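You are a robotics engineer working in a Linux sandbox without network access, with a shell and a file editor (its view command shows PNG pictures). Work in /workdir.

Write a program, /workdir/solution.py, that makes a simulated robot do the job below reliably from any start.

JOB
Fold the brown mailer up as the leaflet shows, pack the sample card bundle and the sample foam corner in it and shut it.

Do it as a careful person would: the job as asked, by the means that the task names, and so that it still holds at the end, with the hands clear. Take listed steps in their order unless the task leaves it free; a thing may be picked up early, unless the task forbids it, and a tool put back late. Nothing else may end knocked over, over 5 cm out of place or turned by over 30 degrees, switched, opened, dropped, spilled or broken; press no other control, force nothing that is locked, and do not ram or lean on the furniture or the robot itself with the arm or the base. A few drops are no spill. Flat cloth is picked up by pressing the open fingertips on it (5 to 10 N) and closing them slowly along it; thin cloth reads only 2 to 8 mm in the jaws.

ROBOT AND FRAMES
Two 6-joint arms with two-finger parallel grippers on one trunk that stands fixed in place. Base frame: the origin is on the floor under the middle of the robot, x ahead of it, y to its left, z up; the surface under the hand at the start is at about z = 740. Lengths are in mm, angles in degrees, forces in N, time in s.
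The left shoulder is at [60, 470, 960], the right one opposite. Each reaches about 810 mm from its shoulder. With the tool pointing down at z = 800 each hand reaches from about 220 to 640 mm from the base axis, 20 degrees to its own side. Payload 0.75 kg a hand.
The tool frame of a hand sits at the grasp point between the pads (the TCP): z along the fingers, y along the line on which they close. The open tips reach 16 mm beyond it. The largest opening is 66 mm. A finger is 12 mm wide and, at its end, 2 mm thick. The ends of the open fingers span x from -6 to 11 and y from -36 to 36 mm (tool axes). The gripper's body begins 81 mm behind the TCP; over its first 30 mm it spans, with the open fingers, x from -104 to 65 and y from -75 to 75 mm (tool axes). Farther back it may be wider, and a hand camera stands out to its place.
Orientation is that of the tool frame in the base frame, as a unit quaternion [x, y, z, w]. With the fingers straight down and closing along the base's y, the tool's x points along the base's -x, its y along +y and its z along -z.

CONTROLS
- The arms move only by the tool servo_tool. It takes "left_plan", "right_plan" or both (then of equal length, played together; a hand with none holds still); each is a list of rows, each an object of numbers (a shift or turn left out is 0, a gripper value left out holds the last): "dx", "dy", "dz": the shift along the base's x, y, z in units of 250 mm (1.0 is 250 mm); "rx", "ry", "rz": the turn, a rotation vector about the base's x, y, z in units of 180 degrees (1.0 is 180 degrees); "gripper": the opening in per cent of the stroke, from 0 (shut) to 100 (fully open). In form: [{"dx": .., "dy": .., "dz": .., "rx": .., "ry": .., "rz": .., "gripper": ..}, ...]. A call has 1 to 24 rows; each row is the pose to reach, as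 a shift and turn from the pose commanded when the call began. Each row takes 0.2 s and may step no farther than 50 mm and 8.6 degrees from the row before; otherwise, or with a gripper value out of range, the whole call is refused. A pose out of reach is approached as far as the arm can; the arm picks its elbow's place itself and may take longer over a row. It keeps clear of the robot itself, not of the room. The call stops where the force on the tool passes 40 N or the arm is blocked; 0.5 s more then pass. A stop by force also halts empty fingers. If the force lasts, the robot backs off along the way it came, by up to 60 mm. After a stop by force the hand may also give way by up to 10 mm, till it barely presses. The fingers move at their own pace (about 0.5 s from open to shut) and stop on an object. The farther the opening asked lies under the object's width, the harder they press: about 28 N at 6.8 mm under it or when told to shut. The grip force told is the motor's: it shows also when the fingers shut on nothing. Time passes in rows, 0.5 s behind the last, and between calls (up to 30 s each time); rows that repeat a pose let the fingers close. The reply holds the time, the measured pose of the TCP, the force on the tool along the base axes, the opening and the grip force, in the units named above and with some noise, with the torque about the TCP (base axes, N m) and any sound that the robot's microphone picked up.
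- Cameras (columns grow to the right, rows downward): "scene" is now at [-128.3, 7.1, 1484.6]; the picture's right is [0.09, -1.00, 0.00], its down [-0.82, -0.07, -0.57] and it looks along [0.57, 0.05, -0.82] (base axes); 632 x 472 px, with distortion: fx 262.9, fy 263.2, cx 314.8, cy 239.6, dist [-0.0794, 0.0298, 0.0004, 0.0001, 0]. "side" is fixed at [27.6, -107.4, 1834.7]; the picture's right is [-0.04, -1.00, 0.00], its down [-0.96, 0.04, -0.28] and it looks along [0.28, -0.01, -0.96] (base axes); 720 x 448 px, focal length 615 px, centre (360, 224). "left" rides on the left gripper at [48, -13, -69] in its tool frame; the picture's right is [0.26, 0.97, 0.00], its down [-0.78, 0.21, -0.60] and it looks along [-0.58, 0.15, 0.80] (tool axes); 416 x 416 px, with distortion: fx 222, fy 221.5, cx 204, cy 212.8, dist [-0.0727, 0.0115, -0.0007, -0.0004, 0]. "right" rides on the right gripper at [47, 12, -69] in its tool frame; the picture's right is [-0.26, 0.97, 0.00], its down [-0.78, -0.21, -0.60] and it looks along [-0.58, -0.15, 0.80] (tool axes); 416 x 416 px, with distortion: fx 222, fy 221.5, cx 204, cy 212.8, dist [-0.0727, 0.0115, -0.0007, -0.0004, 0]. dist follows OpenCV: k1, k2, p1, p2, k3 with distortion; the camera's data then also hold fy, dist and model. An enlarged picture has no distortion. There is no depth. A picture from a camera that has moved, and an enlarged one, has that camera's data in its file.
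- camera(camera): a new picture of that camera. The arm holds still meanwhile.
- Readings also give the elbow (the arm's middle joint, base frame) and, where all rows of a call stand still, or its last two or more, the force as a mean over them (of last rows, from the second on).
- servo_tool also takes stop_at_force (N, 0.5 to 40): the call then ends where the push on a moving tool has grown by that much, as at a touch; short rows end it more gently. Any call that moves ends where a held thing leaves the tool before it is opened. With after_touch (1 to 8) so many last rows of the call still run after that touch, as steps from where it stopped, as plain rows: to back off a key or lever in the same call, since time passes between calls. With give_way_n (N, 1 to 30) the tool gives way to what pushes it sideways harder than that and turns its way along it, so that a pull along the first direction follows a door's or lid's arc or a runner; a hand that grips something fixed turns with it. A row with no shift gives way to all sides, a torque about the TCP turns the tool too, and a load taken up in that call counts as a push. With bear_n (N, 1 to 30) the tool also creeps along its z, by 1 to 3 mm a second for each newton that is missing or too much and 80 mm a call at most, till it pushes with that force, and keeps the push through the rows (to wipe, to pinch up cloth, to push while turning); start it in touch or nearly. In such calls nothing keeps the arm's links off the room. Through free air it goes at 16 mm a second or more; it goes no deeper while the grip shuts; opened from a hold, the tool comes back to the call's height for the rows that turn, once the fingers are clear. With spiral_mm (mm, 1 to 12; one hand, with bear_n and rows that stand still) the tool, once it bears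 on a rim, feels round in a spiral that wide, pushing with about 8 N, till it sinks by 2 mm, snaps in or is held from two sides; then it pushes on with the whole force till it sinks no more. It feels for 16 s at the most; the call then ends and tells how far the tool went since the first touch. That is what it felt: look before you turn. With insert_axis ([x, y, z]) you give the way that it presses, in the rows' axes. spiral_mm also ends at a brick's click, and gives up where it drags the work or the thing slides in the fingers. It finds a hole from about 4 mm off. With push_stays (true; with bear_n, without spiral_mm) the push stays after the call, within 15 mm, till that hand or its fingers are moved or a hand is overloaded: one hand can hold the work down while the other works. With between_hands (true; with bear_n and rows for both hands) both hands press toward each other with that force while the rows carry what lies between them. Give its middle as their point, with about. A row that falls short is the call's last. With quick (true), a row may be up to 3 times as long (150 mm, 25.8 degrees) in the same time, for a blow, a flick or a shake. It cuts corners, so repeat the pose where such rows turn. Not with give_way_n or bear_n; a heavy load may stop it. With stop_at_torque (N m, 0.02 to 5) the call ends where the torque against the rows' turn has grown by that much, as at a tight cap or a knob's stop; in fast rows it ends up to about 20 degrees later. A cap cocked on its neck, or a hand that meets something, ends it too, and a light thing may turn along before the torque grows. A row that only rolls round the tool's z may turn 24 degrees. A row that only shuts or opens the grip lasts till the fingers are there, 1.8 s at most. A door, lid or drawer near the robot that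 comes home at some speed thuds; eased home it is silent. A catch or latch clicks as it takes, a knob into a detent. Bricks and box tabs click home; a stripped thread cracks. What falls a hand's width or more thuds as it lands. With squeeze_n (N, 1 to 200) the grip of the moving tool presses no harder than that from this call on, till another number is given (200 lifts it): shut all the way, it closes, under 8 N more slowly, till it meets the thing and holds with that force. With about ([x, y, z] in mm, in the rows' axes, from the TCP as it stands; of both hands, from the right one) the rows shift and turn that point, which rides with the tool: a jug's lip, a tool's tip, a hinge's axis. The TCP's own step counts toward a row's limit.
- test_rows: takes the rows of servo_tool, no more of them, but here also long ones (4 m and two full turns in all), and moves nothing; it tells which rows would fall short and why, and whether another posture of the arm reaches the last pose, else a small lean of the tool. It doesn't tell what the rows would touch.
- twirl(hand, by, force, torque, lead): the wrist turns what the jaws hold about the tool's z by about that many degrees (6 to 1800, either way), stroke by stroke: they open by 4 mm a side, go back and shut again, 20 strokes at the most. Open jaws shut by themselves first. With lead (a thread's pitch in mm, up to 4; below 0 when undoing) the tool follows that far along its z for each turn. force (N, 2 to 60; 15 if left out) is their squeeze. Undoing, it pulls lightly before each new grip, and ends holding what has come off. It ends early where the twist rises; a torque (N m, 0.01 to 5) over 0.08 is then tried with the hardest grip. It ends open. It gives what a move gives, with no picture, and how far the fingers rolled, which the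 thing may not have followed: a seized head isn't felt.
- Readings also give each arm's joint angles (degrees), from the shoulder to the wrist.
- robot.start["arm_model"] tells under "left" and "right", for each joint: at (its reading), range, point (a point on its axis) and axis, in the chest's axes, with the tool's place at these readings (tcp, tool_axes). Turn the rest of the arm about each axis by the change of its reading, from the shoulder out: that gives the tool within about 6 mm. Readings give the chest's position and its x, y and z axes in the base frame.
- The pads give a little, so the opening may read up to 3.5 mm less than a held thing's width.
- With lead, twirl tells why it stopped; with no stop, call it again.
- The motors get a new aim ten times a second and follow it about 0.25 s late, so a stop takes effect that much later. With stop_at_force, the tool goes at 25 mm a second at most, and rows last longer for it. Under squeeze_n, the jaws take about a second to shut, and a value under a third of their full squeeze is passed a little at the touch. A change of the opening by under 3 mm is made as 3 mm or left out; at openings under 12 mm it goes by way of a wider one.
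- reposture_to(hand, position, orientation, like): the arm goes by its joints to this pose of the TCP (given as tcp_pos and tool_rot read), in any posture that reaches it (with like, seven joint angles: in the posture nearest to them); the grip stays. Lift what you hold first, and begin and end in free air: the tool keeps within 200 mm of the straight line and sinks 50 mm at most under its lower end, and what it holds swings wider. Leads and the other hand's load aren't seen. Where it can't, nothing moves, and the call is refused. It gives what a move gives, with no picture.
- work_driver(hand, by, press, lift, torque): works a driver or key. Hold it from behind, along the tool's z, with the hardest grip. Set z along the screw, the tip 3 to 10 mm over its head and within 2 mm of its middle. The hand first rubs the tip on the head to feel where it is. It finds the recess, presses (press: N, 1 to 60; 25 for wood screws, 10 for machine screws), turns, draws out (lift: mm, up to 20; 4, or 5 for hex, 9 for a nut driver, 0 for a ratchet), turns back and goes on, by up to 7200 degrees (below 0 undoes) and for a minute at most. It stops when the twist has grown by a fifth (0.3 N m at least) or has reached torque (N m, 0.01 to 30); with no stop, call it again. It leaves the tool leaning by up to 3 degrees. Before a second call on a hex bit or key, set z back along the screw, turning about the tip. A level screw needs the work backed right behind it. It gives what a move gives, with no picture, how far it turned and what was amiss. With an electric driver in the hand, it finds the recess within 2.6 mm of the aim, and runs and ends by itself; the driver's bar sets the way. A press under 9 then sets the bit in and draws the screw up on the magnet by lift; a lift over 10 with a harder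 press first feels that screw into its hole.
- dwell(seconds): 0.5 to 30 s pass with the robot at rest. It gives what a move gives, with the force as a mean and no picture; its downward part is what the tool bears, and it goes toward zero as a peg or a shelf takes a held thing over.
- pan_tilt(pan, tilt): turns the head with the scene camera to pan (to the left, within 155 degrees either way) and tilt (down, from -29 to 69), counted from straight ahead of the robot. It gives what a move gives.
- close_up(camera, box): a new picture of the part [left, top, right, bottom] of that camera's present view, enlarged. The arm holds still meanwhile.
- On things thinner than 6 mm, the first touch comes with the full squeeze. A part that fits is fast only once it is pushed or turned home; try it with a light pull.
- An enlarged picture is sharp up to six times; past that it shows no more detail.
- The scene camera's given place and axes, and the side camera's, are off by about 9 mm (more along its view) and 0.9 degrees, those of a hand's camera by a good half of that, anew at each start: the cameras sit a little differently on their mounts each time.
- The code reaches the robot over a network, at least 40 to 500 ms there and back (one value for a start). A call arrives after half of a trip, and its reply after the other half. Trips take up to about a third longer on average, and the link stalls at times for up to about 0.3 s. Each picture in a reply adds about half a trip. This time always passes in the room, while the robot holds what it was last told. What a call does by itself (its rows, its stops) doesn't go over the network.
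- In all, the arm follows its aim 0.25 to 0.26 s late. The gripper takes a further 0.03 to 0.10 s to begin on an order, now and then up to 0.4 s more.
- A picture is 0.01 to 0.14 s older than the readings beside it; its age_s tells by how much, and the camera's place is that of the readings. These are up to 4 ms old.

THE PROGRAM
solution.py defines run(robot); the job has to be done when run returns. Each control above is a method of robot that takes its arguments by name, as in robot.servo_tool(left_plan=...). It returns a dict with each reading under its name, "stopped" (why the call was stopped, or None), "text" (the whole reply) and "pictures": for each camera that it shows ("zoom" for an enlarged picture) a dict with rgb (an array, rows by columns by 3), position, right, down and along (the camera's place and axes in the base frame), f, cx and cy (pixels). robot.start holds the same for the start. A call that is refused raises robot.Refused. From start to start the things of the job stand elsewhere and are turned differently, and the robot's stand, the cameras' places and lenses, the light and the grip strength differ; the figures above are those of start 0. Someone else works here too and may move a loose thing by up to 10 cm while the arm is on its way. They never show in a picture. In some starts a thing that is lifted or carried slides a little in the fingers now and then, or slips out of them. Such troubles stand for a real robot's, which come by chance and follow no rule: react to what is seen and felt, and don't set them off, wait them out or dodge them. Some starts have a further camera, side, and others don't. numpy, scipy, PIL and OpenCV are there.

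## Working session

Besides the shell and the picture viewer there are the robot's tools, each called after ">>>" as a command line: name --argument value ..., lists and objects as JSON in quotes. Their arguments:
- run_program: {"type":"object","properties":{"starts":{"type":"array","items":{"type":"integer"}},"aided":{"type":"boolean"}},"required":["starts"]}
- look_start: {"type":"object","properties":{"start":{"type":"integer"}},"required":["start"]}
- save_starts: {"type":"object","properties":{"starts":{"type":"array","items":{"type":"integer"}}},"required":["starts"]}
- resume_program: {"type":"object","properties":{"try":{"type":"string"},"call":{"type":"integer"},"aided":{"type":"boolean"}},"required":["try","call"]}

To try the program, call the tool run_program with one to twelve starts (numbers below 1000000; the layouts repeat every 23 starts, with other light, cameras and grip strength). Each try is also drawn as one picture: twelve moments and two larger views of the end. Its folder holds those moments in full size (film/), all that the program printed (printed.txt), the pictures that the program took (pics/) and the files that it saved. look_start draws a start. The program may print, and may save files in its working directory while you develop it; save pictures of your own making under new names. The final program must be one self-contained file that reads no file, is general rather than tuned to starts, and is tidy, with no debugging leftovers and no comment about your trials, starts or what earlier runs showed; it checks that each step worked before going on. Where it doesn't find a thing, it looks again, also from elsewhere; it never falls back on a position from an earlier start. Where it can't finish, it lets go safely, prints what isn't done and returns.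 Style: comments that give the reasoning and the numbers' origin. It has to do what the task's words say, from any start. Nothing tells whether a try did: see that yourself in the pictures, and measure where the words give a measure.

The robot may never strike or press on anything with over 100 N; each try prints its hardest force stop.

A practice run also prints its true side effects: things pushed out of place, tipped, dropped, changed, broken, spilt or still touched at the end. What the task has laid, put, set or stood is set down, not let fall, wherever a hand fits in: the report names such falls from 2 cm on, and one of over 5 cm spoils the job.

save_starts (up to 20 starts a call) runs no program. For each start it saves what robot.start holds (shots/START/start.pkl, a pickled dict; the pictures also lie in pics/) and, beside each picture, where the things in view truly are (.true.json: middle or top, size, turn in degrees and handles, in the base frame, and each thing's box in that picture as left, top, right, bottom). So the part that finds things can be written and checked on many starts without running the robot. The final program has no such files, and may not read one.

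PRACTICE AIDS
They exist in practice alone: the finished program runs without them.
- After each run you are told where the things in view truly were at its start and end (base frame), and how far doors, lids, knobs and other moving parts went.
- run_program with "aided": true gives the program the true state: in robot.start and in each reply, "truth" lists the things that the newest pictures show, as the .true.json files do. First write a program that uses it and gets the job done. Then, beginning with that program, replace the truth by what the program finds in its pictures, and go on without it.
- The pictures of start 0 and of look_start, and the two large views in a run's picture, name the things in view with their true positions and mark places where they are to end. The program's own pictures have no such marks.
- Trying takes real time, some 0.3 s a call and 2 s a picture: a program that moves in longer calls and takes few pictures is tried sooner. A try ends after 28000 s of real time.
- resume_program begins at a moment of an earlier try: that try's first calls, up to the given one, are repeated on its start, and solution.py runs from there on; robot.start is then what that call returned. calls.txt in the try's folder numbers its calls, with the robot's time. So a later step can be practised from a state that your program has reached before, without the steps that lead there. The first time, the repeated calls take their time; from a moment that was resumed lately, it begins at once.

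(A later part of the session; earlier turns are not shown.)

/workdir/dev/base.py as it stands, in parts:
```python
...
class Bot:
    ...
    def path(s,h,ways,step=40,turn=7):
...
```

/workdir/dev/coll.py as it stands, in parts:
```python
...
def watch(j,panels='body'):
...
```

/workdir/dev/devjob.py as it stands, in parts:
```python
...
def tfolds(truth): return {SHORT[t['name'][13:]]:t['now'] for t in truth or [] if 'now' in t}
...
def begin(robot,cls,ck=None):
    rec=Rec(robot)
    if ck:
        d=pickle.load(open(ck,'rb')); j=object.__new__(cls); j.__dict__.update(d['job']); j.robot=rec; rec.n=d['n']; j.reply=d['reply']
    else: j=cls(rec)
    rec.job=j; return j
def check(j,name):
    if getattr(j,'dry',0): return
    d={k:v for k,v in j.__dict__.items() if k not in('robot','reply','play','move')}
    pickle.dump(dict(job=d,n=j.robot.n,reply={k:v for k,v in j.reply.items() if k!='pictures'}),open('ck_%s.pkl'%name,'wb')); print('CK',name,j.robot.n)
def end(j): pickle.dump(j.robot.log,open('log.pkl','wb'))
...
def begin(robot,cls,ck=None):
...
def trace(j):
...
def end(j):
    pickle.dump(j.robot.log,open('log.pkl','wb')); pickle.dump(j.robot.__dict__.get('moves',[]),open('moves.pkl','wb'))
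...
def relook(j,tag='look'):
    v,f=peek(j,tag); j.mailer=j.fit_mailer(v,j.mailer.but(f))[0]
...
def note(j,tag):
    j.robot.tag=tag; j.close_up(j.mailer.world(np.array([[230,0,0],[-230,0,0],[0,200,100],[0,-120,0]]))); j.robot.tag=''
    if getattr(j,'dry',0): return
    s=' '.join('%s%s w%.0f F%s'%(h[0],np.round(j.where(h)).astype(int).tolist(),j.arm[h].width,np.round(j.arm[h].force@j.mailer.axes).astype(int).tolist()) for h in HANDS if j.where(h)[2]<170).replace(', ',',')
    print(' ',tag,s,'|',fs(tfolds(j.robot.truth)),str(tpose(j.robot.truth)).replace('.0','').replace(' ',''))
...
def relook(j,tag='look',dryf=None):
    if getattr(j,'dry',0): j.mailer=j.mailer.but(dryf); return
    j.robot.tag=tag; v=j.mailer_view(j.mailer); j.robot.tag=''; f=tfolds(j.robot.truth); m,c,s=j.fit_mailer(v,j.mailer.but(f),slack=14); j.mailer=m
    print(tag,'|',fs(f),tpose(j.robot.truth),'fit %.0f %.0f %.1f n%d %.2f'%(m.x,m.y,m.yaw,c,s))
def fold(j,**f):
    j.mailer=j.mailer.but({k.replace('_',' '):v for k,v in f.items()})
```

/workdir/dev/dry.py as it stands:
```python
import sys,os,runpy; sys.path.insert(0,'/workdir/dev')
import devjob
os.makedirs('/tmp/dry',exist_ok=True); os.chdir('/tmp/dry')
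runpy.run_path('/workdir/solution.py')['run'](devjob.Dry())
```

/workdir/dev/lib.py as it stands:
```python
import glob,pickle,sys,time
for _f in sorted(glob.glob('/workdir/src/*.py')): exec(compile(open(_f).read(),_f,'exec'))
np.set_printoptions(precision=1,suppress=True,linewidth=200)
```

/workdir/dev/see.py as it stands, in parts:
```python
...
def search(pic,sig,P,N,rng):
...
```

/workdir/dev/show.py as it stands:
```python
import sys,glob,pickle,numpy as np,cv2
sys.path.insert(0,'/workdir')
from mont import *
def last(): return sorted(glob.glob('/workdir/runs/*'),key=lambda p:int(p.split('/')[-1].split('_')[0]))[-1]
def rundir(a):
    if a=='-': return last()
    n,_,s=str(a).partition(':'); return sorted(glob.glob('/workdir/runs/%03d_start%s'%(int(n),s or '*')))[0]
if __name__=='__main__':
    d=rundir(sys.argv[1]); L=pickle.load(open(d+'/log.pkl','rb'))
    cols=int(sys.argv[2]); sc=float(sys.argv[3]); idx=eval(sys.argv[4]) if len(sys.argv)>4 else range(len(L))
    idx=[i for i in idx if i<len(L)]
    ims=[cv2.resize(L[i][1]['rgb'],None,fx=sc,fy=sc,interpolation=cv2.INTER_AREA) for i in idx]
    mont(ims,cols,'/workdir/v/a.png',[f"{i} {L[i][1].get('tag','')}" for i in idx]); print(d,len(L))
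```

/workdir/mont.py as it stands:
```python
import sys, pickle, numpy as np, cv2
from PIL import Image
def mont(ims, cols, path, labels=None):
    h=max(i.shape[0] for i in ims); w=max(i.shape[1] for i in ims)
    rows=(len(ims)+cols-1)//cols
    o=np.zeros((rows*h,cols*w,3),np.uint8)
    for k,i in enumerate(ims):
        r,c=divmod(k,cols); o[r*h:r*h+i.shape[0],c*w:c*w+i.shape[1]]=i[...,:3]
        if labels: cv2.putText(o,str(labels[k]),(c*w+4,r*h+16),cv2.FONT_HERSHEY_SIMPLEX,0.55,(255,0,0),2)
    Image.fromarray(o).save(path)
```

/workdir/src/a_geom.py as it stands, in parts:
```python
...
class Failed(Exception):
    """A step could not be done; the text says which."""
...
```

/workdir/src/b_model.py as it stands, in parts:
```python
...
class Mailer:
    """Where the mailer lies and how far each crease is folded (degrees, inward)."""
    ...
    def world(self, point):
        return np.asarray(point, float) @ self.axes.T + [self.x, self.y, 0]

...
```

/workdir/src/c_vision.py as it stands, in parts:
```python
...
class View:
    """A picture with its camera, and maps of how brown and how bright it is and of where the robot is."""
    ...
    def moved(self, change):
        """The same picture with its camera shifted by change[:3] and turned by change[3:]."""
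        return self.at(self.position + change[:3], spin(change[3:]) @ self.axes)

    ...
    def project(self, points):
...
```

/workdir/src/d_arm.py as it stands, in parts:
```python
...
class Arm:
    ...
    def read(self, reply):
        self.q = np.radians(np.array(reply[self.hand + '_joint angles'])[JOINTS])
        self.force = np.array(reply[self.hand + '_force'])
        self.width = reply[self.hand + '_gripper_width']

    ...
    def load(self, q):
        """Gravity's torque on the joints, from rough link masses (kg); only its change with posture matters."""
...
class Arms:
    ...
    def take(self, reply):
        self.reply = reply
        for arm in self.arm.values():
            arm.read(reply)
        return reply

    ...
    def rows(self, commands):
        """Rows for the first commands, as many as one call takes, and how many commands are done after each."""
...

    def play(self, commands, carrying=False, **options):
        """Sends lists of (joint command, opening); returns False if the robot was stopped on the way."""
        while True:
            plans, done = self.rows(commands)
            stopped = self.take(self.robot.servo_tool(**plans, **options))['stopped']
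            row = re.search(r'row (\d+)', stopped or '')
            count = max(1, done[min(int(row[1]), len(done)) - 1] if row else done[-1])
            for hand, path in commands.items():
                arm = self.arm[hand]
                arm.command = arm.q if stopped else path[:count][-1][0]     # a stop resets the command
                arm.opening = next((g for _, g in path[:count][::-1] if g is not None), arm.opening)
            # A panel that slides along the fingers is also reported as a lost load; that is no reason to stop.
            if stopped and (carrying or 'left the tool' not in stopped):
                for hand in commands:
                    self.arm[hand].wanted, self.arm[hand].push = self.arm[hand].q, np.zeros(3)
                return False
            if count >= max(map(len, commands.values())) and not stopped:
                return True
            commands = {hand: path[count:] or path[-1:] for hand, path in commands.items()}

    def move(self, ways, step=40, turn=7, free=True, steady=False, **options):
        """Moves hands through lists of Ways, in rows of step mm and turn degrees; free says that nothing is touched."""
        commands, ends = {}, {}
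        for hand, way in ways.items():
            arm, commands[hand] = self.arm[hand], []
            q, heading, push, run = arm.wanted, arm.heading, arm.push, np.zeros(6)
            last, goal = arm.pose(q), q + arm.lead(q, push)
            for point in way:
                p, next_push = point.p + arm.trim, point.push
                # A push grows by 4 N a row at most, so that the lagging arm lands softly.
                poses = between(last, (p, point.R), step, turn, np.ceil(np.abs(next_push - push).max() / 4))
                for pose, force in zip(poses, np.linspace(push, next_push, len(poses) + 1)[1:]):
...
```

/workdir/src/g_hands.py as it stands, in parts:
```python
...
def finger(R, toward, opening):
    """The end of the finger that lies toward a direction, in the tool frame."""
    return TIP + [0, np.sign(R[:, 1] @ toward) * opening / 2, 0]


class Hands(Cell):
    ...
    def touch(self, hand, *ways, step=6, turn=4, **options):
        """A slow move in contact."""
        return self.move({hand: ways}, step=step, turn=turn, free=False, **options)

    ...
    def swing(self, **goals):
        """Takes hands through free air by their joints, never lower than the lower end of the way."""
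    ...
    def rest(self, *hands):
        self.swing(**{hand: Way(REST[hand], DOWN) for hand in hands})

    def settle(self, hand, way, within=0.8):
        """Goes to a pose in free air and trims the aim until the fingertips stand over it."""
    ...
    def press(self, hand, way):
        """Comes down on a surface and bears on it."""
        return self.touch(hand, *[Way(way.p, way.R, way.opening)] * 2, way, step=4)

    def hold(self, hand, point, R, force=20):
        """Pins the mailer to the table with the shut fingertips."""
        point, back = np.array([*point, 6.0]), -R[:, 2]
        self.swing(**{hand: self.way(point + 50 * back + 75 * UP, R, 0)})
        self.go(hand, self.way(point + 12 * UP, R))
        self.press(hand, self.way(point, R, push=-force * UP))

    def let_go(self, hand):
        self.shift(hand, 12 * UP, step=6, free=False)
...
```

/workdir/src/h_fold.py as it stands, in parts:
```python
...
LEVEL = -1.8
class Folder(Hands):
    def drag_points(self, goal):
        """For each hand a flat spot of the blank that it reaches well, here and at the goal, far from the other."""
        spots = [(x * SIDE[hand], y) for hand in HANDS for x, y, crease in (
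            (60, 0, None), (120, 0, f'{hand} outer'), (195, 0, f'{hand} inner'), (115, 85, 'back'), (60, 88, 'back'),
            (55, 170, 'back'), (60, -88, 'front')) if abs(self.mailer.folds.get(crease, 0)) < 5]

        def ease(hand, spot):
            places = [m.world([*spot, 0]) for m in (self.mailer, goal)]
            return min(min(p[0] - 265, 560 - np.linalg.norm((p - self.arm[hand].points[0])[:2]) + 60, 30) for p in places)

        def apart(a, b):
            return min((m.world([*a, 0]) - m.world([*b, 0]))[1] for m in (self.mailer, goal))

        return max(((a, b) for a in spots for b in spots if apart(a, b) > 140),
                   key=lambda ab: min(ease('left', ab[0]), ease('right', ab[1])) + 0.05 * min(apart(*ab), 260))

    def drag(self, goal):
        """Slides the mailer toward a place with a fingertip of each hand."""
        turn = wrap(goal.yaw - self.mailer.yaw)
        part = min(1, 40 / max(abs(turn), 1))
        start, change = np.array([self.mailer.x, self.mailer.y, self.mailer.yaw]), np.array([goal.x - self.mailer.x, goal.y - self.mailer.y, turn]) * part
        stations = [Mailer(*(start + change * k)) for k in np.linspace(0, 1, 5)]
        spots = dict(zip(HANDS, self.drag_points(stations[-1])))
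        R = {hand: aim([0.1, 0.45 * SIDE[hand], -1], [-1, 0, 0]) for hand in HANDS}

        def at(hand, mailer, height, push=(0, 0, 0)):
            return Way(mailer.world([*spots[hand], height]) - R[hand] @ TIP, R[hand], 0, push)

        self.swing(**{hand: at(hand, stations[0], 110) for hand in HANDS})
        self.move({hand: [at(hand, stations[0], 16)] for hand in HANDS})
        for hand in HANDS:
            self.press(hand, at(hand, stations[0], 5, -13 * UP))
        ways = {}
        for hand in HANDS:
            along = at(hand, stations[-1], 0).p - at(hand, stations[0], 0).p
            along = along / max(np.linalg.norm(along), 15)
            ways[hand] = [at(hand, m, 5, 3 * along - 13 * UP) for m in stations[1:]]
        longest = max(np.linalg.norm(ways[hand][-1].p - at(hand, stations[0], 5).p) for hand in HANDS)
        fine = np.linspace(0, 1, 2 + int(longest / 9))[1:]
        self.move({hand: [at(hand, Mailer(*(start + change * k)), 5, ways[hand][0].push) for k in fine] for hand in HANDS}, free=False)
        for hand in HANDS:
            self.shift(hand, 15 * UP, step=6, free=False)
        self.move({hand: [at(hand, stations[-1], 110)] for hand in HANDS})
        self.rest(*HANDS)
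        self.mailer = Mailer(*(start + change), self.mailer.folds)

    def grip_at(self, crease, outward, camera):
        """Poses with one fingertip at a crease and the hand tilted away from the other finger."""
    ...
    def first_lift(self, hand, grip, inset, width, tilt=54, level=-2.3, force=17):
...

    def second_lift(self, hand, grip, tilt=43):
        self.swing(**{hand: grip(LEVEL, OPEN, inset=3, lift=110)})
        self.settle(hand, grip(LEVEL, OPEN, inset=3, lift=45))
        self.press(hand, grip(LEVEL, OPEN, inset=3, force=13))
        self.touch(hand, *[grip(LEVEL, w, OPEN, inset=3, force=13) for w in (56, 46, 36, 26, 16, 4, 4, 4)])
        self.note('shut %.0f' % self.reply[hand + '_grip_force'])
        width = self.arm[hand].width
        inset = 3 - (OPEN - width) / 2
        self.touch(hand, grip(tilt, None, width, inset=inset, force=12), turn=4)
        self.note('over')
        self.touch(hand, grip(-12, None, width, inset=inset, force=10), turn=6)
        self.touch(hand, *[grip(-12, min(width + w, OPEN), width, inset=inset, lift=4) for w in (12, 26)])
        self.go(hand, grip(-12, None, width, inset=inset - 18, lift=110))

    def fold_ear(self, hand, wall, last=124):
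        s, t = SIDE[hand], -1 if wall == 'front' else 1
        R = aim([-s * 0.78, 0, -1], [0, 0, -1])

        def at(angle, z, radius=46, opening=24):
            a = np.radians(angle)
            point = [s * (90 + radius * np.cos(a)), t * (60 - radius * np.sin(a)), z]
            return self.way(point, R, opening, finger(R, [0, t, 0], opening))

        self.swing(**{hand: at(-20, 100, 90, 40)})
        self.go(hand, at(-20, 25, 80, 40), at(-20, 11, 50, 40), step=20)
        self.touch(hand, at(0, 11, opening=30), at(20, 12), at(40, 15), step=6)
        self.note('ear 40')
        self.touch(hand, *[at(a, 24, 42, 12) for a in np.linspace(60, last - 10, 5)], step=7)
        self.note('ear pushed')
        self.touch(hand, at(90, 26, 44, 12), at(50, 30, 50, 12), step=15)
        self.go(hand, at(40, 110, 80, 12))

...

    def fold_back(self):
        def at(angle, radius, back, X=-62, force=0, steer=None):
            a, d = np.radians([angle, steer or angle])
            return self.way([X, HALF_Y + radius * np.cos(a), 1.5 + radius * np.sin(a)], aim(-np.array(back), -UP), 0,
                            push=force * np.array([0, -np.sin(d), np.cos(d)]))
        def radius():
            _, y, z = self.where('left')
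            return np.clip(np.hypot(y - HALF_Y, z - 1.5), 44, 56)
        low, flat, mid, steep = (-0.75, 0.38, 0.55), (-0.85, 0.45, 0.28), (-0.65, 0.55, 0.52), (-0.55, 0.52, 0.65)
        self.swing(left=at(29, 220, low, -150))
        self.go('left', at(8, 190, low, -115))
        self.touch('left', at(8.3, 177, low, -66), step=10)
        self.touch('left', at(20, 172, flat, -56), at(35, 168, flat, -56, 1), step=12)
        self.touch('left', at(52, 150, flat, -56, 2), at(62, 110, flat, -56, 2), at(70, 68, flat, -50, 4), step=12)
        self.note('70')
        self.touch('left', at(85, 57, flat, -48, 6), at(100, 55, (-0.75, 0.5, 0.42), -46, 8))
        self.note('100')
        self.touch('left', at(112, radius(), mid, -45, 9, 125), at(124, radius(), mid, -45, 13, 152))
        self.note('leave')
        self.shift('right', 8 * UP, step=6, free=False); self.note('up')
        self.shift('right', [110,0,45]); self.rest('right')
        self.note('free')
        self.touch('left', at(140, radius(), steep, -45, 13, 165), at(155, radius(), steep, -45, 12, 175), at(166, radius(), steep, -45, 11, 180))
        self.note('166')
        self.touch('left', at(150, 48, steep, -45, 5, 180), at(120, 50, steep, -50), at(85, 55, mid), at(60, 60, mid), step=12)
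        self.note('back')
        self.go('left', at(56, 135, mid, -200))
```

```bash
cd /workdir; python3 - <<'E'
s=open('src/h_fold.py').read()
i=s.index('    def fold_back(self):')
s=s[:i]+'''    def fold_back(self):
        def at(angle, radius, back, X=-56, force=0):
            a = np.radians(angle)
            return self.way([X, HALF_Y + radius * np.cos(a), 1.5 + radius * np.sin(a)], aim(-np.array(back), -UP), 0,
                            push=force * np.array([0, -np.sin(a), np.cos(a)]))

        low, flat, steep = (-0.75, 0.38, 0.55), (-0.85, 0.45, 0.28), (-0.65, 0.55, 0.52)
        self.swing(left=at(29, 220, low, -150))
        self.go('left', at(8, 190, low, -115))
        self.touch('left', at(8.3, 177, low, -66), step=10)
        self.touch('left', at(20, 172, flat), at(35, 168, flat), at(52, 150, flat, force=1), at(62, 110, flat, force=1),
                   at(70, 68, flat, -50, 2), step=12)
        self.touch('left', at(85, 55, flat, -48, 3), at(100, 52, (-0.75, 0.5, 0.42), -46, 4), at(114, 50, steep, -45, 6), at(128, 50, steep, -45, 10))
        self.note('over')
        self.touch('left', at(110, 51, steep, -45), at(85, 55, steep), at(52, 60, steep), step=12)
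        self.go('left', at(45, 150, steep, -200))

    def raise_front(self, hand):
        grip = self.grip_at((SIDE[hand] * 25, -HALF_Y), (0, -1), [SIDE[hand], 0, 0])
        self.swing(**{hand: grip(LEVEL, OPEN, inset=3, lift=110)})
        self.settle(hand, grip(LEVEL, OPEN, inset=3, lift=35))
        self.press(hand, grip(LEVEL, OPEN, inset=3, force=10))
        self.touch(hand, *[grip(LEVEL, w, inset=3, force=10) for w in (58, 50, 40, 30, 20, 12)])
        self.note('shut %.0f' % self.reply[hand + '_grip_force'])
        self.touch(hand, grip(15, 12, inset=3, force=10))
        self.touch(hand, grip(0, 60, inset=6, lift=8), step=10)
        self.go(hand, grip(0, 60, inset=6, lift=100))

    def overfold_front(self, hand):
        s = SIDE[hand]
        R = aim([-0.1 * s, 0.28, -1], [s, 0, 0])

        def at(angle, radius=50, force=0):
            a = np.radians(angle)
            return self.way([25 * s, -HALF_Y - radius * np.cos(a), 1.5 + radius * np.sin(a)], R, 0, push=force * np.array([0, np.sin(a), np.cos(a)]))

        self.swing(**{hand: at(60, 140)})
        self.go(hand, at(38, 95), at(22, 82))
        self.touch(hand, at(26, 68), at(45, 58, 1), at(70, 52, 1), at(100, force=3), at(130, force=5), step=8)
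        self.note('130')
        self.touch(hand, at(143, force=13), at(154, force=24), step=3)
        self.note('152')
        self.touch(hand, at(140), at(110), at(80), at(60), step=14)
        self.go(hand, at(70, 140))

    def pinch_ear(self, hand):
        """Front ear: one finger sweeps it round, the other stays outside the wall, and the jaws shut on both."""
        s = SIDE[hand]
        R = aim([-s * 0.7, 0, -1], [s, 0, 0])

        def at(angle, radius=38, z=16, opening=None):
            a = np.radians(angle)
            inside = radius * np.sin(a)
            opening = max(inside + 9, 0) if opening is None else opening
            return self.way([s * (90 + radius * np.cos(a)), inside - HALF_Y, z], R, opening, finger(R, [0, 1, 0], opening))

        self.swing(**{hand: at(-50, 70, 110)})
        self.go(hand, at(-55, 62, 16), at(-60, 42))
        self.touch(hand, *[at(a) for a in (-30, 0, 30, 60, 90)])
        self.note('90')
        self.touch(hand, at(110), at(130))
        self.note('130')
        self.touch(hand, at(145, 40, opening=30), at(160, 38, opening=18), at(174, 37, opening=6), at(174, 37, opening=3))
        self.note('shut %.0f' % self.reply[hand + '_grip_force'])
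        self.touch(hand, at(150, 42), at(120, 44), at(85, 46), at(60, 50), step=10)
        self.go(hand, at(50, 70, 110))
'''
s=s.replace(s[s.index('    def second_lift'):s.index('    def fold_ear')],'')
open('src/h_fold.py','w').write(s)
E
cat > solution.py <<'E'
import sys; sys.path.insert(0,'/workdir/dev')
from devjob import *
from coll import *
def run(robot):
    j=begin(robot,Folder,'/workdir/runs/049_start12/ck_backlift.pkl')
    if getattr(j,'dry',0): watch(j,False)
    try:
        trace(j)
        j.fold_back(); j.let_go('right'); j.rest(*HANDS); relook(j,dryf=dict(back=67))
        if getattr(j,'dry',0): watch(j)
        for k in range(2):
            j.drag(Mailer(385,10,-90)); relook(j)
        check(j,'atC')
        j.first_lift('right',j.grip_at((163.1,-22),(1,0),[0,-1,0]),1,56.5); j.rest('right'); relook(j,dryf={'right inner':24}); check(j,'ri')
        j.hold('right',(68,22),aim([-0.9,0,-1],[1,0,0]))
        j.raise_front('left'); fold(j,front=52); j.note('raised')
        j.overfold_front('left'); fold(j,front=86,left_front_ear=-25,right_front_ear=-25); j.note('rest'); check(j,'front')
        j.pinch_ear('left'); j.note('ear')
    finally: end(j)
E
python3 dev/dry.py | cut -c1-200
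```

```text
   ! fold_back:143 touch:26 l lim=5(j1);
   ! press:69 touch:26 l d405:left wing=3;
   ! run:12 drag:45 l d405:left wing=-1; l d405:lid=-1; l d405:flap=-1; l rail:left wing=3;
   ! shift:51 go:22 l rail:left wing=3; l d405:lid=-1; l d405:flap=-1; l d405:left wing=-1;
   ! run:12 drag:48 l d405:lid=-1; l d405:flap=-1; l d405:left wing=1;
   ! first_lift:68 touch:26 r d405:right wing=3; r d405:lid=1; r lim=5(j1);
   ! first_lift:68 touch:26 r lim=5(j1);
   ! first_lift:70 touch:26 r d405:lid=4; r d405:right wing=4;
   ! hold:75 go:22 r rail:right wing=-1;
   ! press:69 touch:26 r rail:right wing=-1;
   ! raise_front:157 touch:26 arms=4(d405/d405);
   ! raise_front:158 touch:26 arms=9(d405/d405);
   ! overfold_front:170 go:22 l deck=9(rail);
   ! overfold_front:171 touch:26 l deck=8(rail);
   ! pinch_ear:195 touch:26 l cam:left front ear=5;
   ! pinch_ear:197 touch:26 l cam:left front ear=5;
```

```bash
cd /workdir; python3 - <<'E'
s=open('src/h_fold.py').read()
s=s.replace("""        R = {hand: aim([0.1, 0.45 * SIDE[hand], -1], [-1, 0, 0]) for hand in HANDS}
""","""        upright = self.mailer.folds['back'] > 30
        R = {hand: aim([0.1, 0.45 * SIDE[hand], -1], [0, -SIDE[hand], 0] if upright else [-1, 0, 0]) for hand in HANDS}
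""")
s=s.replace("(60, 0, None), (120, 0, f'{hand} outer')","(70, -15, None), (125, -15, f'{hand} outer')")
s=s.replace("self.grip_at((SIDE[hand] * 25, -HALF_Y)","self.grip_at((SIDE[hand] * 48, -HALF_Y)").replace("[25 * s, -HALF_Y - radius","[35 * s, -HALF_Y - radius")
open('src/h_fold.py','w').write(s)
E
sed -i 's/j.drag(Mailer(385,10,-90))/j.drag(Mailer(392,10,-90))/; s/(163.1,-22)/(163.1,-26)/; s/(68,22),aim(\[-0.9,0,-1\]/(72,20),aim([-0.95,0.05,-1]/' solution.py; python3 dev/dry.py | cut -c1-200
```

```text
   ! fold_back:144 touch:26 l lim=5(j1);
   ! run:12 drag:46 l rail:left wing=-1; l rail:lid=-1;
   ! shift:51 go:22 l rail:lid=-1; l rail:left wing=-1;
   ! run:12 drag:49 l rail:lid=0; l rail:left wing=1;
   ! first_lift:69 touch:26 r lim=5(j1); r d405:lid=5;
   ! first_lift:69 touch:26 r lim=5(j1);
   ! hold:75 go:22 r rail:right wing=3;
   ! press:69 touch:26 r rail:right wing=1;
   ! raise_front:158 touch:26 arms=14(d405/d405);
   ! raise_front:159 touch:26 arms=13(d405/d405);
   ! overfold_front:171 go:22 l deck=9(rail);
   ! overfold_front:172 touch:26 l deck=8(rail);
   ! pinch_ear:196 touch:26 l cam:left front ear=5;
   ! pinch_ear:198 touch:26 l cam:left front ear=5;
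```

>>> resume_program --try "049_start12" --call 111 --aided true

```text
start 12: the program ran to its end; ended at 383 s after 86 calls; force stops 0; side effects: sample box is still touched; picture: runs/051_start12/film.png
truly, at the start (base frame, mm): brown mailer middle [387.0, 130.0, 741.0], turned -88.0 degrees; sample card bundle middle [391.0, 453.0, 748.0], turned 55.0 degrees; brown mailer inside top [391.0, 130.0, 743.0], turned -88.0 degrees; sample foam corner middle [531.0, -172.0, 748.0], turned 33.0 degrees; brown mailer right wall top middle [391.0, -30.0, 741.0], turned to 0.0 degrees (shut 90.0, open 0.0); brown mailer right inner wall middle [392.0, -64.0, 741.0], turned to 0.0 degrees (shut 90.0, open 0.0); brown mailer right outer wall middle [391.0, 5.0, 741.0], turned to -0.0 degrees (shut 90.0, open 0.0); brown mailer right front ear middle [304.0, 13.0, 741.0], turned to -0.0 degrees (shut 90.0, open 0.0); brown mailer right back ear middle [477.0, 18.0, 741.0], turned to 0.0 degrees (shut 90.0, open 0.0); brown mailer front wall middle [300.0, 128.0, 741.0], turned to 0.0 degrees (shut 90.0, open 0.0); brown mailer back wall middle [475.0, 132.0, 741.0], turned to -0.0 degrees (shut 90.0, open 0.0); brown mailer left wall top middle [383.0, 290.0, 741.0], turned to 0.0 degrees (shut 90.0, open 0.0); brown mailer left outer wall middle [384.0, 255.0, 741.0], turned to -0.0 degrees (shut 90.0, open 0.0); brown mailer left inner wall middle [382.0, 324.0, 741.0], turned to 0.0 degrees (shut 90.0, open 0.0); brown mailer left front ear middle [298.0, 243.0, 741.0], turned to -0.0 degrees (shut 90.0, open 0.0); brown mailer right lid wing middle [565.0, 30.0, 741.0], turned to 0.0 degrees (shut 90.0, open 0.0)
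truly, at the end (base frame, mm): brown mailer middle [458.0, -36.0, 741.0], turned -106.0 degrees; sample card bundle middle [391.0, 453.0, 748.0], turned 55.0 degrees; brown mailer inside top [462.0, -37.0, 743.0], turned -106.0 degrees; sample foam corner middle [545.0, -178.0, 748.0], turned 31.0 degrees; brown mailer front wall middle [382.0, -14.0, 763.0], turned to 43.1 degrees (shut 90.0, open 0.0); brown mailer right front ear middle [351.0, -125.0, 762.0], turned to -0.0 degrees (shut 90.0, open 0.0); brown mailer right outer wall middle [424.0, -156.0, 742.0], turned to 0.1 degrees (shut 90.0, open 0.0); brown mailer back wall middle [532.0, -56.0, 766.0], turned to 51.2 degrees (shut 90.0, open 0.0); brown mailer right wall top middle [415.0, -189.0, 742.0], turned to -0.8 degrees (shut 90.0, open 0.0); brown mailer right back ear middle [500.0, -167.0, 765.0], turned to 0.5 degrees (shut 90.0, open 0.0); brown mailer left front ear middle [414.0, 96.0, 762.0], turned to 0.5 degrees (shut 90.0, open 0.0); brown mailer right inner wall middle [406.0, -220.0, 754.0], turned to 24.8 degrees (shut 90.0, open 0.0); brown mailer left outer wall middle [492.0, 85.0, 742.0], turned to 0.0 degrees (shut 90.0, open 0.0); brown mailer lid middle [585.0, -71.0, 833.0], turned to -1.2 degrees (shut 90.0, open 0.0); brown mailer right lid wing middle [557.0, -172.0, 833.0], turned to -1.3 degrees (shut 90.0, open 0.0); brown mailer left back ear middle [562.0, 55.0, 765.0], turned to 0.4 degrees (shut 90.0, open 0.0)
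truly, parts that move: brown mailer right wall top turns from 90 (shut) to 0 (open) degrees: 0 at the start, -0.9 to 0.2 on the way, -0.8 at the end; brown mailer right inner wall turns from 90 (shut) to 0 (open) degrees: 0 at the start, 0 to 57 on the way, 24.8 at the end; brown mailer right outer wall turns from 90 (shut) to 0 (open) degrees: -0 at the start, -0.1 to 1.8 on the way, 0.1 at the end; brown mailer right front ear turns from 90 (shut) to 0 (open) degrees: -0 at the start, -0 to -0 on the way, -0 at the end; brown mailer right back ear turns from 90 (shut) to 0 (open) degrees: 0 at the start, 0 to 0.5 on the way, 0.5 at the end; brown mailer front wall turns from 90 (shut) to 0 (open) degrees: 0 at the start, 0 to 90.6 on the way, 43.1 at the end; brown mailer back wall turns from 90 (shut) to 0 (open) degrees: -0 at the start, -0.1 to 125 on the way, 51.2 at the end; brown mailer left wall top turns from 90 (shut) to 0 (open) degrees: 0 at the start, -0.7 to 0.5 on the way, 0.2 at the end
  over l[-45,27,43] w0 F[-1,9,12] r[76,-44,4] w0 F[0,0,24] | back=125 front=20 lid=-14 rw=-3 [342,93,-73,0]
look | back=59 front=20 li=24 [342.0, 92.0, -73.0, 0] fit 347 92 -73.3 n230 0.68
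look | li=24 [388.0, 16.0, -87.0, 0] fit 393 15 -86.9 n157 0.47
look | li=24 [388.0, 11.0, -88.0, 0] fit 393 10 -88.4 n168 0.50
CK atC 145
  bitten 19 T[0.71, 0.1, 0.15] r[195,-26,3] w62 F[6,-5,23] | back=53 front=20 li=24 [388,10,-88,0]
  tilted 10 r[181,-25,30] w59 F[4,-4,25] | back=53 front=20 li=24 ri=57 [388,11,-88,0]
look | li=24 ri=25 [388.0, 11.0, -88.0, 0] fit 393 10 -88.2 n153 0.47
CK ri 160
STOP 171 stopped in row 6 (left hand): the held thing left the tool; the commanded pose is now the measured one
  shut 4 l[-49,-61,4] w11 F[-4,-2,6] r[71,23,8] w0 F[0,1,1] | back=53 front=74 ri=25 [389,12,-88,0]
  raised l[-44,-78,114] w60 F[0,0,0] r[71,22,8] w0 F[1,0,1] | back=53 front=45 ri=25 [402,8,-89,0]
  130 l[-36,-13,44] w0 F[-2,-1,0] r[71,22,8] w0 F[0,1,1] | back=53 front=45 ri=25 [402,8,-88,0]
  152 l[-60,10,6] w0 F[0,0,2] r[71,22,8] w0 F[0,1,1] | back=53 front=45 li=24 ri=25 [402,8,-88,0]
  rest l[-29,-104,142] w0 F[0,0,-1] r[71,22,8] w0 F[0,1,1] | back=53 front=45 ri=25 [402,8,-88,0]
CK front 186
  90 l[-86,-39,23] w47 F[-2,-2,1] r[72,23,8] w0 F[0,1,1] | back=52 front=42 li=24 ri=25 [450,-19,-108,0]
  130 l[-62,-43,23] w38 F[-2,-1,1] r[72,23,8] w0 F[0,0,0] | back=51 front=44 li=24 ri=25 [452,-36,-102,0]
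  shut 0 l[-48,-50,24] w2 F[-1,-1,0] r[72,23,8] w0 F[0,0,0] | back=51 front=44 li=24 ri=25 [452,-36,-102,0]
  ear l[-128,-31,117] w62 F[1,1,-1] r[72,23,8] w0 F[1,0,1] | back=51 front=43 ri=25 [458,-36,-106,0]
```

```bash
cd /workdir; python3 - <<'E'
s=open('src/d_arm.py').read()
i=s.index('    def play(self'); k=s.index('    def move(self')
s=s[:i]+'''    def play(self, commands, carrying=False, **options):
        """Sends lists of (joint command, opening); returns False if the robot was stopped on the way."""
        moving = list(commands)
        while True:
            plans, done = self.rows(commands)
            stopped = self.take(self.robot.servo_tool(**plans, **options))['stopped']
            row = re.search(r'row (\\d+)', stopped or '')
            count = max(1, done[min(int(row[1]), len(done)) - 1] if row else done[-1])
            for hand, path in commands.items():
                arm = self.arm[hand]
                arm.command = path[:count][-1][0]
                arm.opening = next((g for _, g in path[:count][::-1] if g is not None), arm.opening)
            if not stopped and count >= max(map(len, commands.values())):
                return True
            commands = {hand: path[count:] or path[-1:] for hand, path in commands.items()}
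            if not stopped:
                continue
            # A stop resets the commands of both arms, so a hand that holds still has to take up its push again.
            still = {hand: [(arm.command, None)] * 2 for hand, arm in self.arm.items() if hand not in moving}
            for arm in self.arm.values():
                arm.command = arm.q
            commands |= still
            # A panel that slides along the fingers is also reported as a lost load; that is no reason to stop.
            if carrying or 'left the tool' not in stopped:
                for hand in moving:
                    self.arm[hand].wanted, self.arm[hand].push = self.arm[hand].q, np.zeros(3)
                if still:
                    self.play(still)
                return False

'''+s[k:]
open('src/d_arm.py','w').write(s)
E
cat > solution.py <<'E'
import sys; sys.path.insert(0,'/workdir/dev')
from devjob import *
from coll import *
def run(robot):
    j=begin(robot,Folder,'/workdir/runs/051_start12/ck_ri.pkl'); fold(j,back=53)
    if getattr(j,'dry',0): watch(j)
    try:
        trace(j)
        j.hold('right',(72,20),aim([-0.95,0.05,-1],[1,0,0]))
        j.raise_front('left'); fold(j,front=52); j.note('raised')
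        j.overfold_front('left'); fold(j,front=86,left_front_ear=-25,right_front_ear=-25); j.note('rest'); check(j,'front')
        j.pinch_ear('left'); j.note('ear')
    finally: end(j)
E
python3 dev/dry.py | cut -c1-200
```

```text
   ! raise_front:158 touch:26 arms=14(d405/d405);
   ! raise_front:159 touch:26 arms=13(d405/d405);
   ! overfold_front:171 go:22 l deck=9(rail);
   ! overfold_front:172 touch:26 l deck=8(rail);
   ! pinch_ear:196 touch:26 l cam:left front ear=5;
```

>>> resume_program --try "051_start12" --call 160 --aided true

```text
start 12: the program ran to its end; ended at 382 s after 36 calls; force stops 0; side effects: sample box is still touched; picture: runs/052_start12/film.png
truly, at the start (base frame, mm): brown mailer middle [387.0, 130.0, 741.0], turned -88.0 degrees; sample card bundle middle [391.0, 453.0, 748.0], turned 55.0 degrees; brown mailer inside top [391.0, 130.0, 743.0], turned -88.0 degrees; sample foam corner middle [531.0, -172.0, 748.0], turned 33.0 degrees; brown mailer right wall top middle [391.0, -30.0, 741.0], turned to 0.0 degrees (shut 90.0, open 0.0); brown mailer right inner wall middle [392.0, -64.0, 741.0], turned to 0.0 degrees (shut 90.0, open 0.0); brown mailer right outer wall middle [391.0, 5.0, 741.0], turned to -0.0 degrees (shut 90.0, open 0.0); brown mailer right front ear middle [304.0, 13.0, 741.0], turned to -0.0 degrees (shut 90.0, open 0.0); brown mailer right back ear middle [477.0, 18.0, 741.0], turned to 0.0 degrees (shut 90.0, open 0.0); brown mailer front wall middle [300.0, 128.0, 741.0], turned to 0.0 degrees (shut 90.0, open 0.0); brown mailer back wall middle [475.0, 132.0, 741.0], turned to -0.0 degrees (shut 90.0, open 0.0); brown mailer left wall top middle [383.0, 290.0, 741.0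], turned to 0.0 degrees (shut 90.0, open 0.0); brown mailer left outer wall middle [384.0, 255.0, 741.0], turned to -0.0 degrees (shut 90.0, open 0.0); brown mailer left inner wall middle [382.0, 324.0, 741.0], turned to 0.0 degrees (shut 90.0, open 0.0); brown mailer left front ear middle [298.0, 243.0, 741.0], turned to -0.0 degrees (shut 90.0, open 0.0); brown mailer right lid wing middle [565.0, 30.0, 741.0], turned to 0.0 degrees (shut 90.0, open 0.0)
truly, at the end (base frame, mm): brown mailer middle [458.0, -35.0, 741.0], turned -109.0 degrees; sample card bundle middle [391.0, 453.0, 748.0], turned 55.0 degrees; brown mailer inside top [461.0, -36.0, 743.0], turned -109.0 degrees; sample foam corner middle [537.0, -175.0, 748.0], turned 33.0 degrees; brown mailer right outer wall middle [418.0, -153.0, 742.0], turned to 0.1 degrees (shut 90.0, open 0.0); brown mailer right back ear middle [492.0, -168.0, 765.0], turned to 0.4 degrees (shut 90.0, open 0.0); brown mailer right front ear middle [345.0, -118.0, 760.0], turned to -0.0 degrees (shut 90.0, open 0.0); brown mailer back wall middle [530.0, -59.0, 766.0], turned to 51.6 degrees (shut 90.0, open 0.0); brown mailer right wall top middle [407.0, -186.0, 742.0], turned to -0.7 degrees (shut 90.0, open 0.0); brown mailer front wall middle [380.0, -9.0, 760.0], turned to 37.2 degrees (shut 90.0, open 0.0); brown mailer right inner wall middle [397.0, -216.0, 754.0], turned to 24.8 degrees (shut 90.0, open 0.0); brown mailer left front ear middle [418.0, 100.0, 759.0], turned to -1.3 degrees (shut 90.0, open 0.0); brown mailer right lid wing middle [548.0, -176.0, 833.0], turned to -1.3 degrees (shut 90.0, open 0.0); brown mailer lid middle [581.0, -76.0, 833.0], turned to -1.3 degrees (shut 90.0, open 0.0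); brown mailer left outer wall middle [497.0, 84.0, 742.0], turned to 0.0 degrees (shut 90.0, open 0.0); brown mailer left back ear middle [565.0, 50.0, 765.0], turned to 0.4 degrees (shut 90.0, open 0.0)
truly, parts that move: brown mailer right wall top turns from 90 (shut) to 0 (open) degrees: 0 at the start, -0.9 to 0.2 on the way, -0.7 at the end; brown mailer right inner wall turns from 90 (shut) to 0 (open) degrees: 0 at the start, 0 to 57 on the way, 24.8 at the end; brown mailer right outer wall turns from 90 (shut) to 0 (open) degrees: -0 at the start, -0.1 to 0.3 on the way, 0.1 at the end; brown mailer right front ear turns from 90 (shut) to 0 (open) degrees: -0 at the start, -0 to -0 on the way, -0 at the end; brown mailer right back ear turns from 90 (shut) to 0 (open) degrees: 0 at the start, 0 to 0.4 on the way, 0.4 at the end; brown mailer front wall turns from 90 (shut) to 0 (open) degrees: 0 at the start, 0 to 91 on the way, 37.2 at the end; brown mailer back wall turns from 90 (shut) to 0 (open) degrees: -0 at the start, -0 to 125 on the way, 51.6 at the end; brown mailer left wall top turns from 90 (shut) to 0 (open) degrees: 0 at the start, -0.7 to 0.3 on the way, 0.1 at the end
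STOP 170 stopped in row 6 (left hand): the held thing left the tool; the commanded pose is now the measured one
  shut 3 l[-49,-60,4] w11 F[-3,-3,6] r[71,22,8] w0 F[-6,4,17] | back=53 front=74 ri=25 [388,11,-88,0]
  raised l[-44,-76,114] w60 F[0,1,-1] r[72,21,7] w0 F[-1,1,18] | back=53 front=46 ri=25 [390,10,-89,0]
  130 l[-35,-13,44] w0 F[-3,-2,0] r[72,21,7] w0 F[-1,1,19] | back=53 front=46 ri=25 [390,10,-89,0]
  152 l[-61,10,5] w0 F[-2,-1,1] r[72,21,7] w0 F[-1,1,20] | back=53 front=46 li=24 ri=25 [390,10,-89,0]
  rest l[-29,-103,142] w0 F[1,0,-2] r[72,22,8] w0 F[-1,2,21] | back=53 front=46 ri=25 [390,10,-89,0]
CK front 185
  90 l[-112,-27,15] w46 F[-26,-9,8] r[92,39,7] w0 F[14,-2,24] | back=53 front=26 lfe=-2 ri=25 [449,-13,-114,0]
  130 l[-96,-17,16] w37 F[-28,-8,11] r[95,41,7] w0 F[14,-1,24] | back=52 front=28 ri=25 [455,-21,-115,0]
  shut 0 l[-79,-23,17] w2 F[-22,-4,7] r[98,43,7] w0 F[15,-1,26] | back=52 front=31 li=24 ri=25 [450,-28,-106,0]
  ear l[-128,-30,118] w63 F[0,-1,-1] r[100,47,7] w0 F[12,1,24] | back=52 front=37 ri=25 [458,-35,-109,0]
```

```bash
cd /workdir; python3 - <<'E'
s=open('src/h_fold.py').read()
s=s.replace("""        self.go(hand, at(38, 95), at(22, 82))
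        self.touch(hand, at(26, 68), at(45, 58, 1), at(70, 52, 1), at(100, force=3), at(130, force=5), step=8)""",
"""        self.go(hand, at(38, 95), at(15, 78))
        self.touch(hand, at(20, 58), at(40, 42, 1), at(70, 42, 1), at(100, 47, 3), at(130, force=5), step=8)""")
open('src/h_fold.py','w').write(s)
d=open('dev/devjob.py').read()
d+='''
def need(j,name,lo,hi=999):
    if getattr(j,'dry',0): return
    v=tfolds(j.robot.truth).get(name)
    if v is not None and not lo<=v<=hi: raise Failed('%s=%.0f'%(name,v))
'''
open('dev/devjob.py','w').write(d)
E
cat > solution.py <<'E'
import sys; sys.path.insert(0,'/workdir/dev')
from devjob import *
from coll import *
def run(robot):
    j=begin(robot,Folder,'/workdir/runs/051_start12/ck_ri.pkl'); fold(j,back=53)
    if getattr(j,'dry',0): watch(j)
    try:
        trace(j)
        j.hold('right',(72,20),aim([-0.95,0.05,-1],[1,0,0]),22)
        j.raise_front('left'); fold(j,front=46); check(j,'f46')
        j.overfold_front('left'); fold(j,front=86,left_front_ear=-25,right_front_ear=-25); j.note('rest'); need(j,'front',75); check(j,'front')
        j.pinch_ear('left'); j.note('ear'); check(j,'lfe')
    except Failed as e: print('FAILED',e)
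    finally: end(j)
E
python3 dev/dry.py | cut -c1-200
```

```text
   ! raise_front:158 touch:26 arms=14(d405/d405);
   ! raise_front:159 touch:26 arms=13(d405/d405);
   ! overfold_front:171 go:22 l deck=-1(rail);
   ! overfold_front:172 touch:26 l deck=-2(rail);
   ! pinch_ear:196 touch:26 l cam:left front ear=5;
```

>>> resume_program --try "051_start12" --call 160 --aided true

```text
start 12: the program ran to its end; ended at 382 s after 36 calls; force stops 0; side effects: sample box is still touched; picture: runs/053_start12/film.png
truly, at the start (base frame, mm): brown mailer middle [387.0, 130.0, 741.0], turned -88.0 degrees; sample card bundle middle [391.0, 453.0, 748.0], turned 55.0 degrees; brown mailer inside top [391.0, 130.0, 743.0], turned -88.0 degrees; sample foam corner middle [531.0, -172.0, 748.0], turned 33.0 degrees; brown mailer right wall top middle [391.0, -30.0, 741.0], turned to 0.0 degrees (shut 90.0, open 0.0); brown mailer right inner wall middle [392.0, -64.0, 741.0], turned to 0.0 degrees (shut 90.0, open 0.0); brown mailer right outer wall middle [391.0, 5.0, 741.0], turned to -0.0 degrees (shut 90.0, open 0.0); brown mailer right front ear middle [304.0, 13.0, 741.0], turned to -0.0 degrees (shut 90.0, open 0.0); brown mailer right back ear middle [477.0, 18.0, 741.0], turned to 0.0 degrees (shut 90.0, open 0.0); brown mailer front wall middle [300.0, 128.0, 741.0], turned to 0.0 degrees (shut 90.0, open 0.0); brown mailer back wall middle [475.0, 132.0, 741.0], turned to -0.0 degrees (shut 90.0, open 0.0); brown mailer left wall top middle [383.0, 290.0, 741.0], turned to 0.0 degrees (shut 90.0, open 0.0); brown mailer left outer wall middle [384.0, 255.0, 741.0], turned to -0.0 degrees (shut 90.0, open 0.0); brown mailer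 left inner wall middle [382.0, 324.0, 741.0], turned to 0.0 degrees (shut 90.0, open 0.0); brown mailer left front ear middle [298.0, 243.0, 741.0], turned to -0.0 degrees (shut 90.0, open 0.0); brown mailer right lid wing middle [565.0, 30.0, 741.0], turned to 0.0 degrees (shut 90.0, open 0.0)
truly, at the end (base frame, mm): brown mailer middle [409.0, 20.0, 741.0], turned -107.0 degrees; sample card bundle middle [391.0, 453.0, 748.0], turned 55.0 degrees; brown mailer inside top [413.0, 19.0, 743.0], turned -107.0 degrees; sample foam corner middle [531.0, -172.0, 748.0], turned 33.0 degrees; brown mailer right outer wall middle [373.0, -100.0, 742.0], turned to 0.4 degrees (shut 90.0, open 0.0); brown mailer right back ear middle [449.0, -112.0, 764.0], turned to 1.3 degrees (shut 90.0, open 0.0); brown mailer right wall top middle [363.0, -133.0, 742.0], turned to -0.1 degrees (shut 90.0, open 0.0); brown mailer back wall middle [484.0, -2.0, 765.0], turned to 47.3 degrees (shut 90.0, open 0.0); brown mailer right front ear middle [305.0, -64.0, 769.0], turned to -35.5 degrees (shut 90.0, open 0.0); brown mailer left front ear middle [386.0, 147.0, 772.0], turned to 4.5 degrees (shut 90.0, open 0.0); brown mailer right inner wall middle [354.0, -163.0, 755.0], turned to 24.7 degrees (shut 90.0, open 0.0); brown mailer front wall middle [351.0, 38.0, 772.0], turned to 82.2 degrees (shut 90.0, open 0.0); brown mailer right lid wing middle [510.0, -120.0, 828.0], turned to -1.1 degrees (shut 90.0, open 0.0); brown mailer lid middle [540.0, -19.0, 828.0], turned to -0.6 degrees (shut 90.0, open 0.0); brown mailer left outer wall middle [445.0, 140.0, 742.0], turned to 0.4 degrees (shut 90.0, open 0.0); brown mailer left wall top middle [455.0, 173.0, 742.0], turned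 to 0.2 degrees (shut 90.0, open 0.0)
truly, parts that move: brown mailer right wall top turns from 90 (shut) to 0 (open) degrees: 0 at the start, -0.9 to 0 on the way, -0.1 at the end; brown mailer right inner wall turns from 90 (shut) to 0 (open) degrees: 0 at the start, 0 to 24.8 on the way, 24.7 at the end; brown mailer right outer wall turns from 90 (shut) to 0 (open) degrees: -0 at the start, -0 to 2.5 on the way, 0.4 at the end; brown mailer right front ear turns from 90 (shut) to 0 (open) degrees: -0 at the start, -66.9 to -0 on the way, -35.5 at the end; brown mailer right back ear turns from 90 (shut) to 0 (open) degrees: 0 at the start, 0 to 1.3 on the way, 1.3 at the end; brown mailer front wall turns from 90 (shut) to 0 (open) degrees: 0 at the start, 0 to 158.8 on the way, 82.2 at the end; brown mailer back wall turns from 90 (shut) to 0 (open) degrees: -0 at the start, -0 to 53 on the way, 47.3 at the end; brown mailer left wall top turns from 90 (shut) to 0 (open) degrees: 0 at the start, 0 to 2.4 on the way, 0.2 at the end
STOP 171 stopped in row 6 (left hand): the held thing left the tool; the commanded pose is now the measured one
  shut 2 l[-48,-61,4] w11 F[-2,-3,11] r[71,21,7] w0 F[-3,4,20] | back=53 front=75 ri=25 [388,11,-88,0]
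CK f46 176
  130 l[-29,-25,45] w0 F[-1,-5,2] r[72,22,7] w0 F[-3,5,20] | back=53 front=127 ri=25 [392,12,-90,0]
  152 l[-31,-8,28] w0 F[-2,-11,22] r[72,23,7] w0 F[-5,4,19] | back=53 front=159 lfe=-67 rfe=-67 ri=25 [392,12,-90,0]
  rest l[-29,-101,142] w0 F[-1,0,-1] r[72,22,7] w0 F[-2,2,22] | back=53 front=84 lfe=-36 rfe=-36 ri=25 [392,12,-90,0]
CK front 185
  90 l[-98,-37,18] w46 F[-14,-8,4] r[80,29,7] w0 F[7,0,25] | back=53 front=104 lfe=21 li=24 lo=-4 lt=2 rfe=-36 ri=25 [411,7,-99,1]
  130 l[-91,-24,17] w37 F[-30,-12,14] r[87,34,7] w0 F[11,0,28] | back=53 front=103 lfe=21 li=24 lo=-3 lt=2 rfe=-36 ri=25 [418,0,-100,1]
  shut 0 l[-87,-17,17] w12 F[-29,-6,8] r[90,35,7] w0 F[15,-3,32] | back=53 front=102 lfe=23 li=24 lo=-3 lt=2 rfe=-36 ri=25 [415,-4,-97,1]
  ear l[-131,-28,119] w63 F[0,-1,-1] r[68,17,7] w0 F[-1,0,23] | back=47 front=82 lfe=4 rfe=-36 ri=25 [409,20,-107,0]
CK lfe 196
```

```bash
cd /workdir; cat > dev/crop.py <<'E'
import sys,pickle,numpy as np,cv2
sys.path.insert(0,'/workdir/dev'); sys.path.insert(0,'/workdir')
from lib import *
from mont import *
from show import rundir
# crop.py run cols "[i,..]" X,Y,Z half_mm
d=rundir(sys.argv[1]); L=pickle.load(open(d+'/log.pkl','rb')); cols=int(sys.argv[2]); idx=[i for i in eval(sys.argv[3]) if -len(L)<=i<len(L)]; P=np.array(eval(sys.argv[4]),float); half=float(sys.argv[5]); S=int(sys.argv[6]) if len(sys.argv)>6 else 360
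ims=[]
for i in idx:
    p=L[i][1]; v=View(p).moved(p['scene_error']) if L[i][0].startswith('scene') else View(p); M=Mailer(*p['mailer']); c=v.project(M.world(P)); k=p['f']/np.linalg.norm(v.position-M.world(P))*half
    A=np.array([[S/2/k,0,S/2-c[0]*S/2/k],[0,S/2/k,S/2-c[1]*S/2/k]]); ims.append(cv2.warpAffine(p['rgb'],A,(S,S),flags=cv2.INTER_CUBIC))
mont(ims,cols,'/workdir/v/a.png',[f"{i} {L[i][1].get('tag','')}" for i in idx]); print(len(L))
E
python3 dev/crop.py 53 4 "[2,3,4,5]" "(-90,-40,40)" 110
```

```text
8
```

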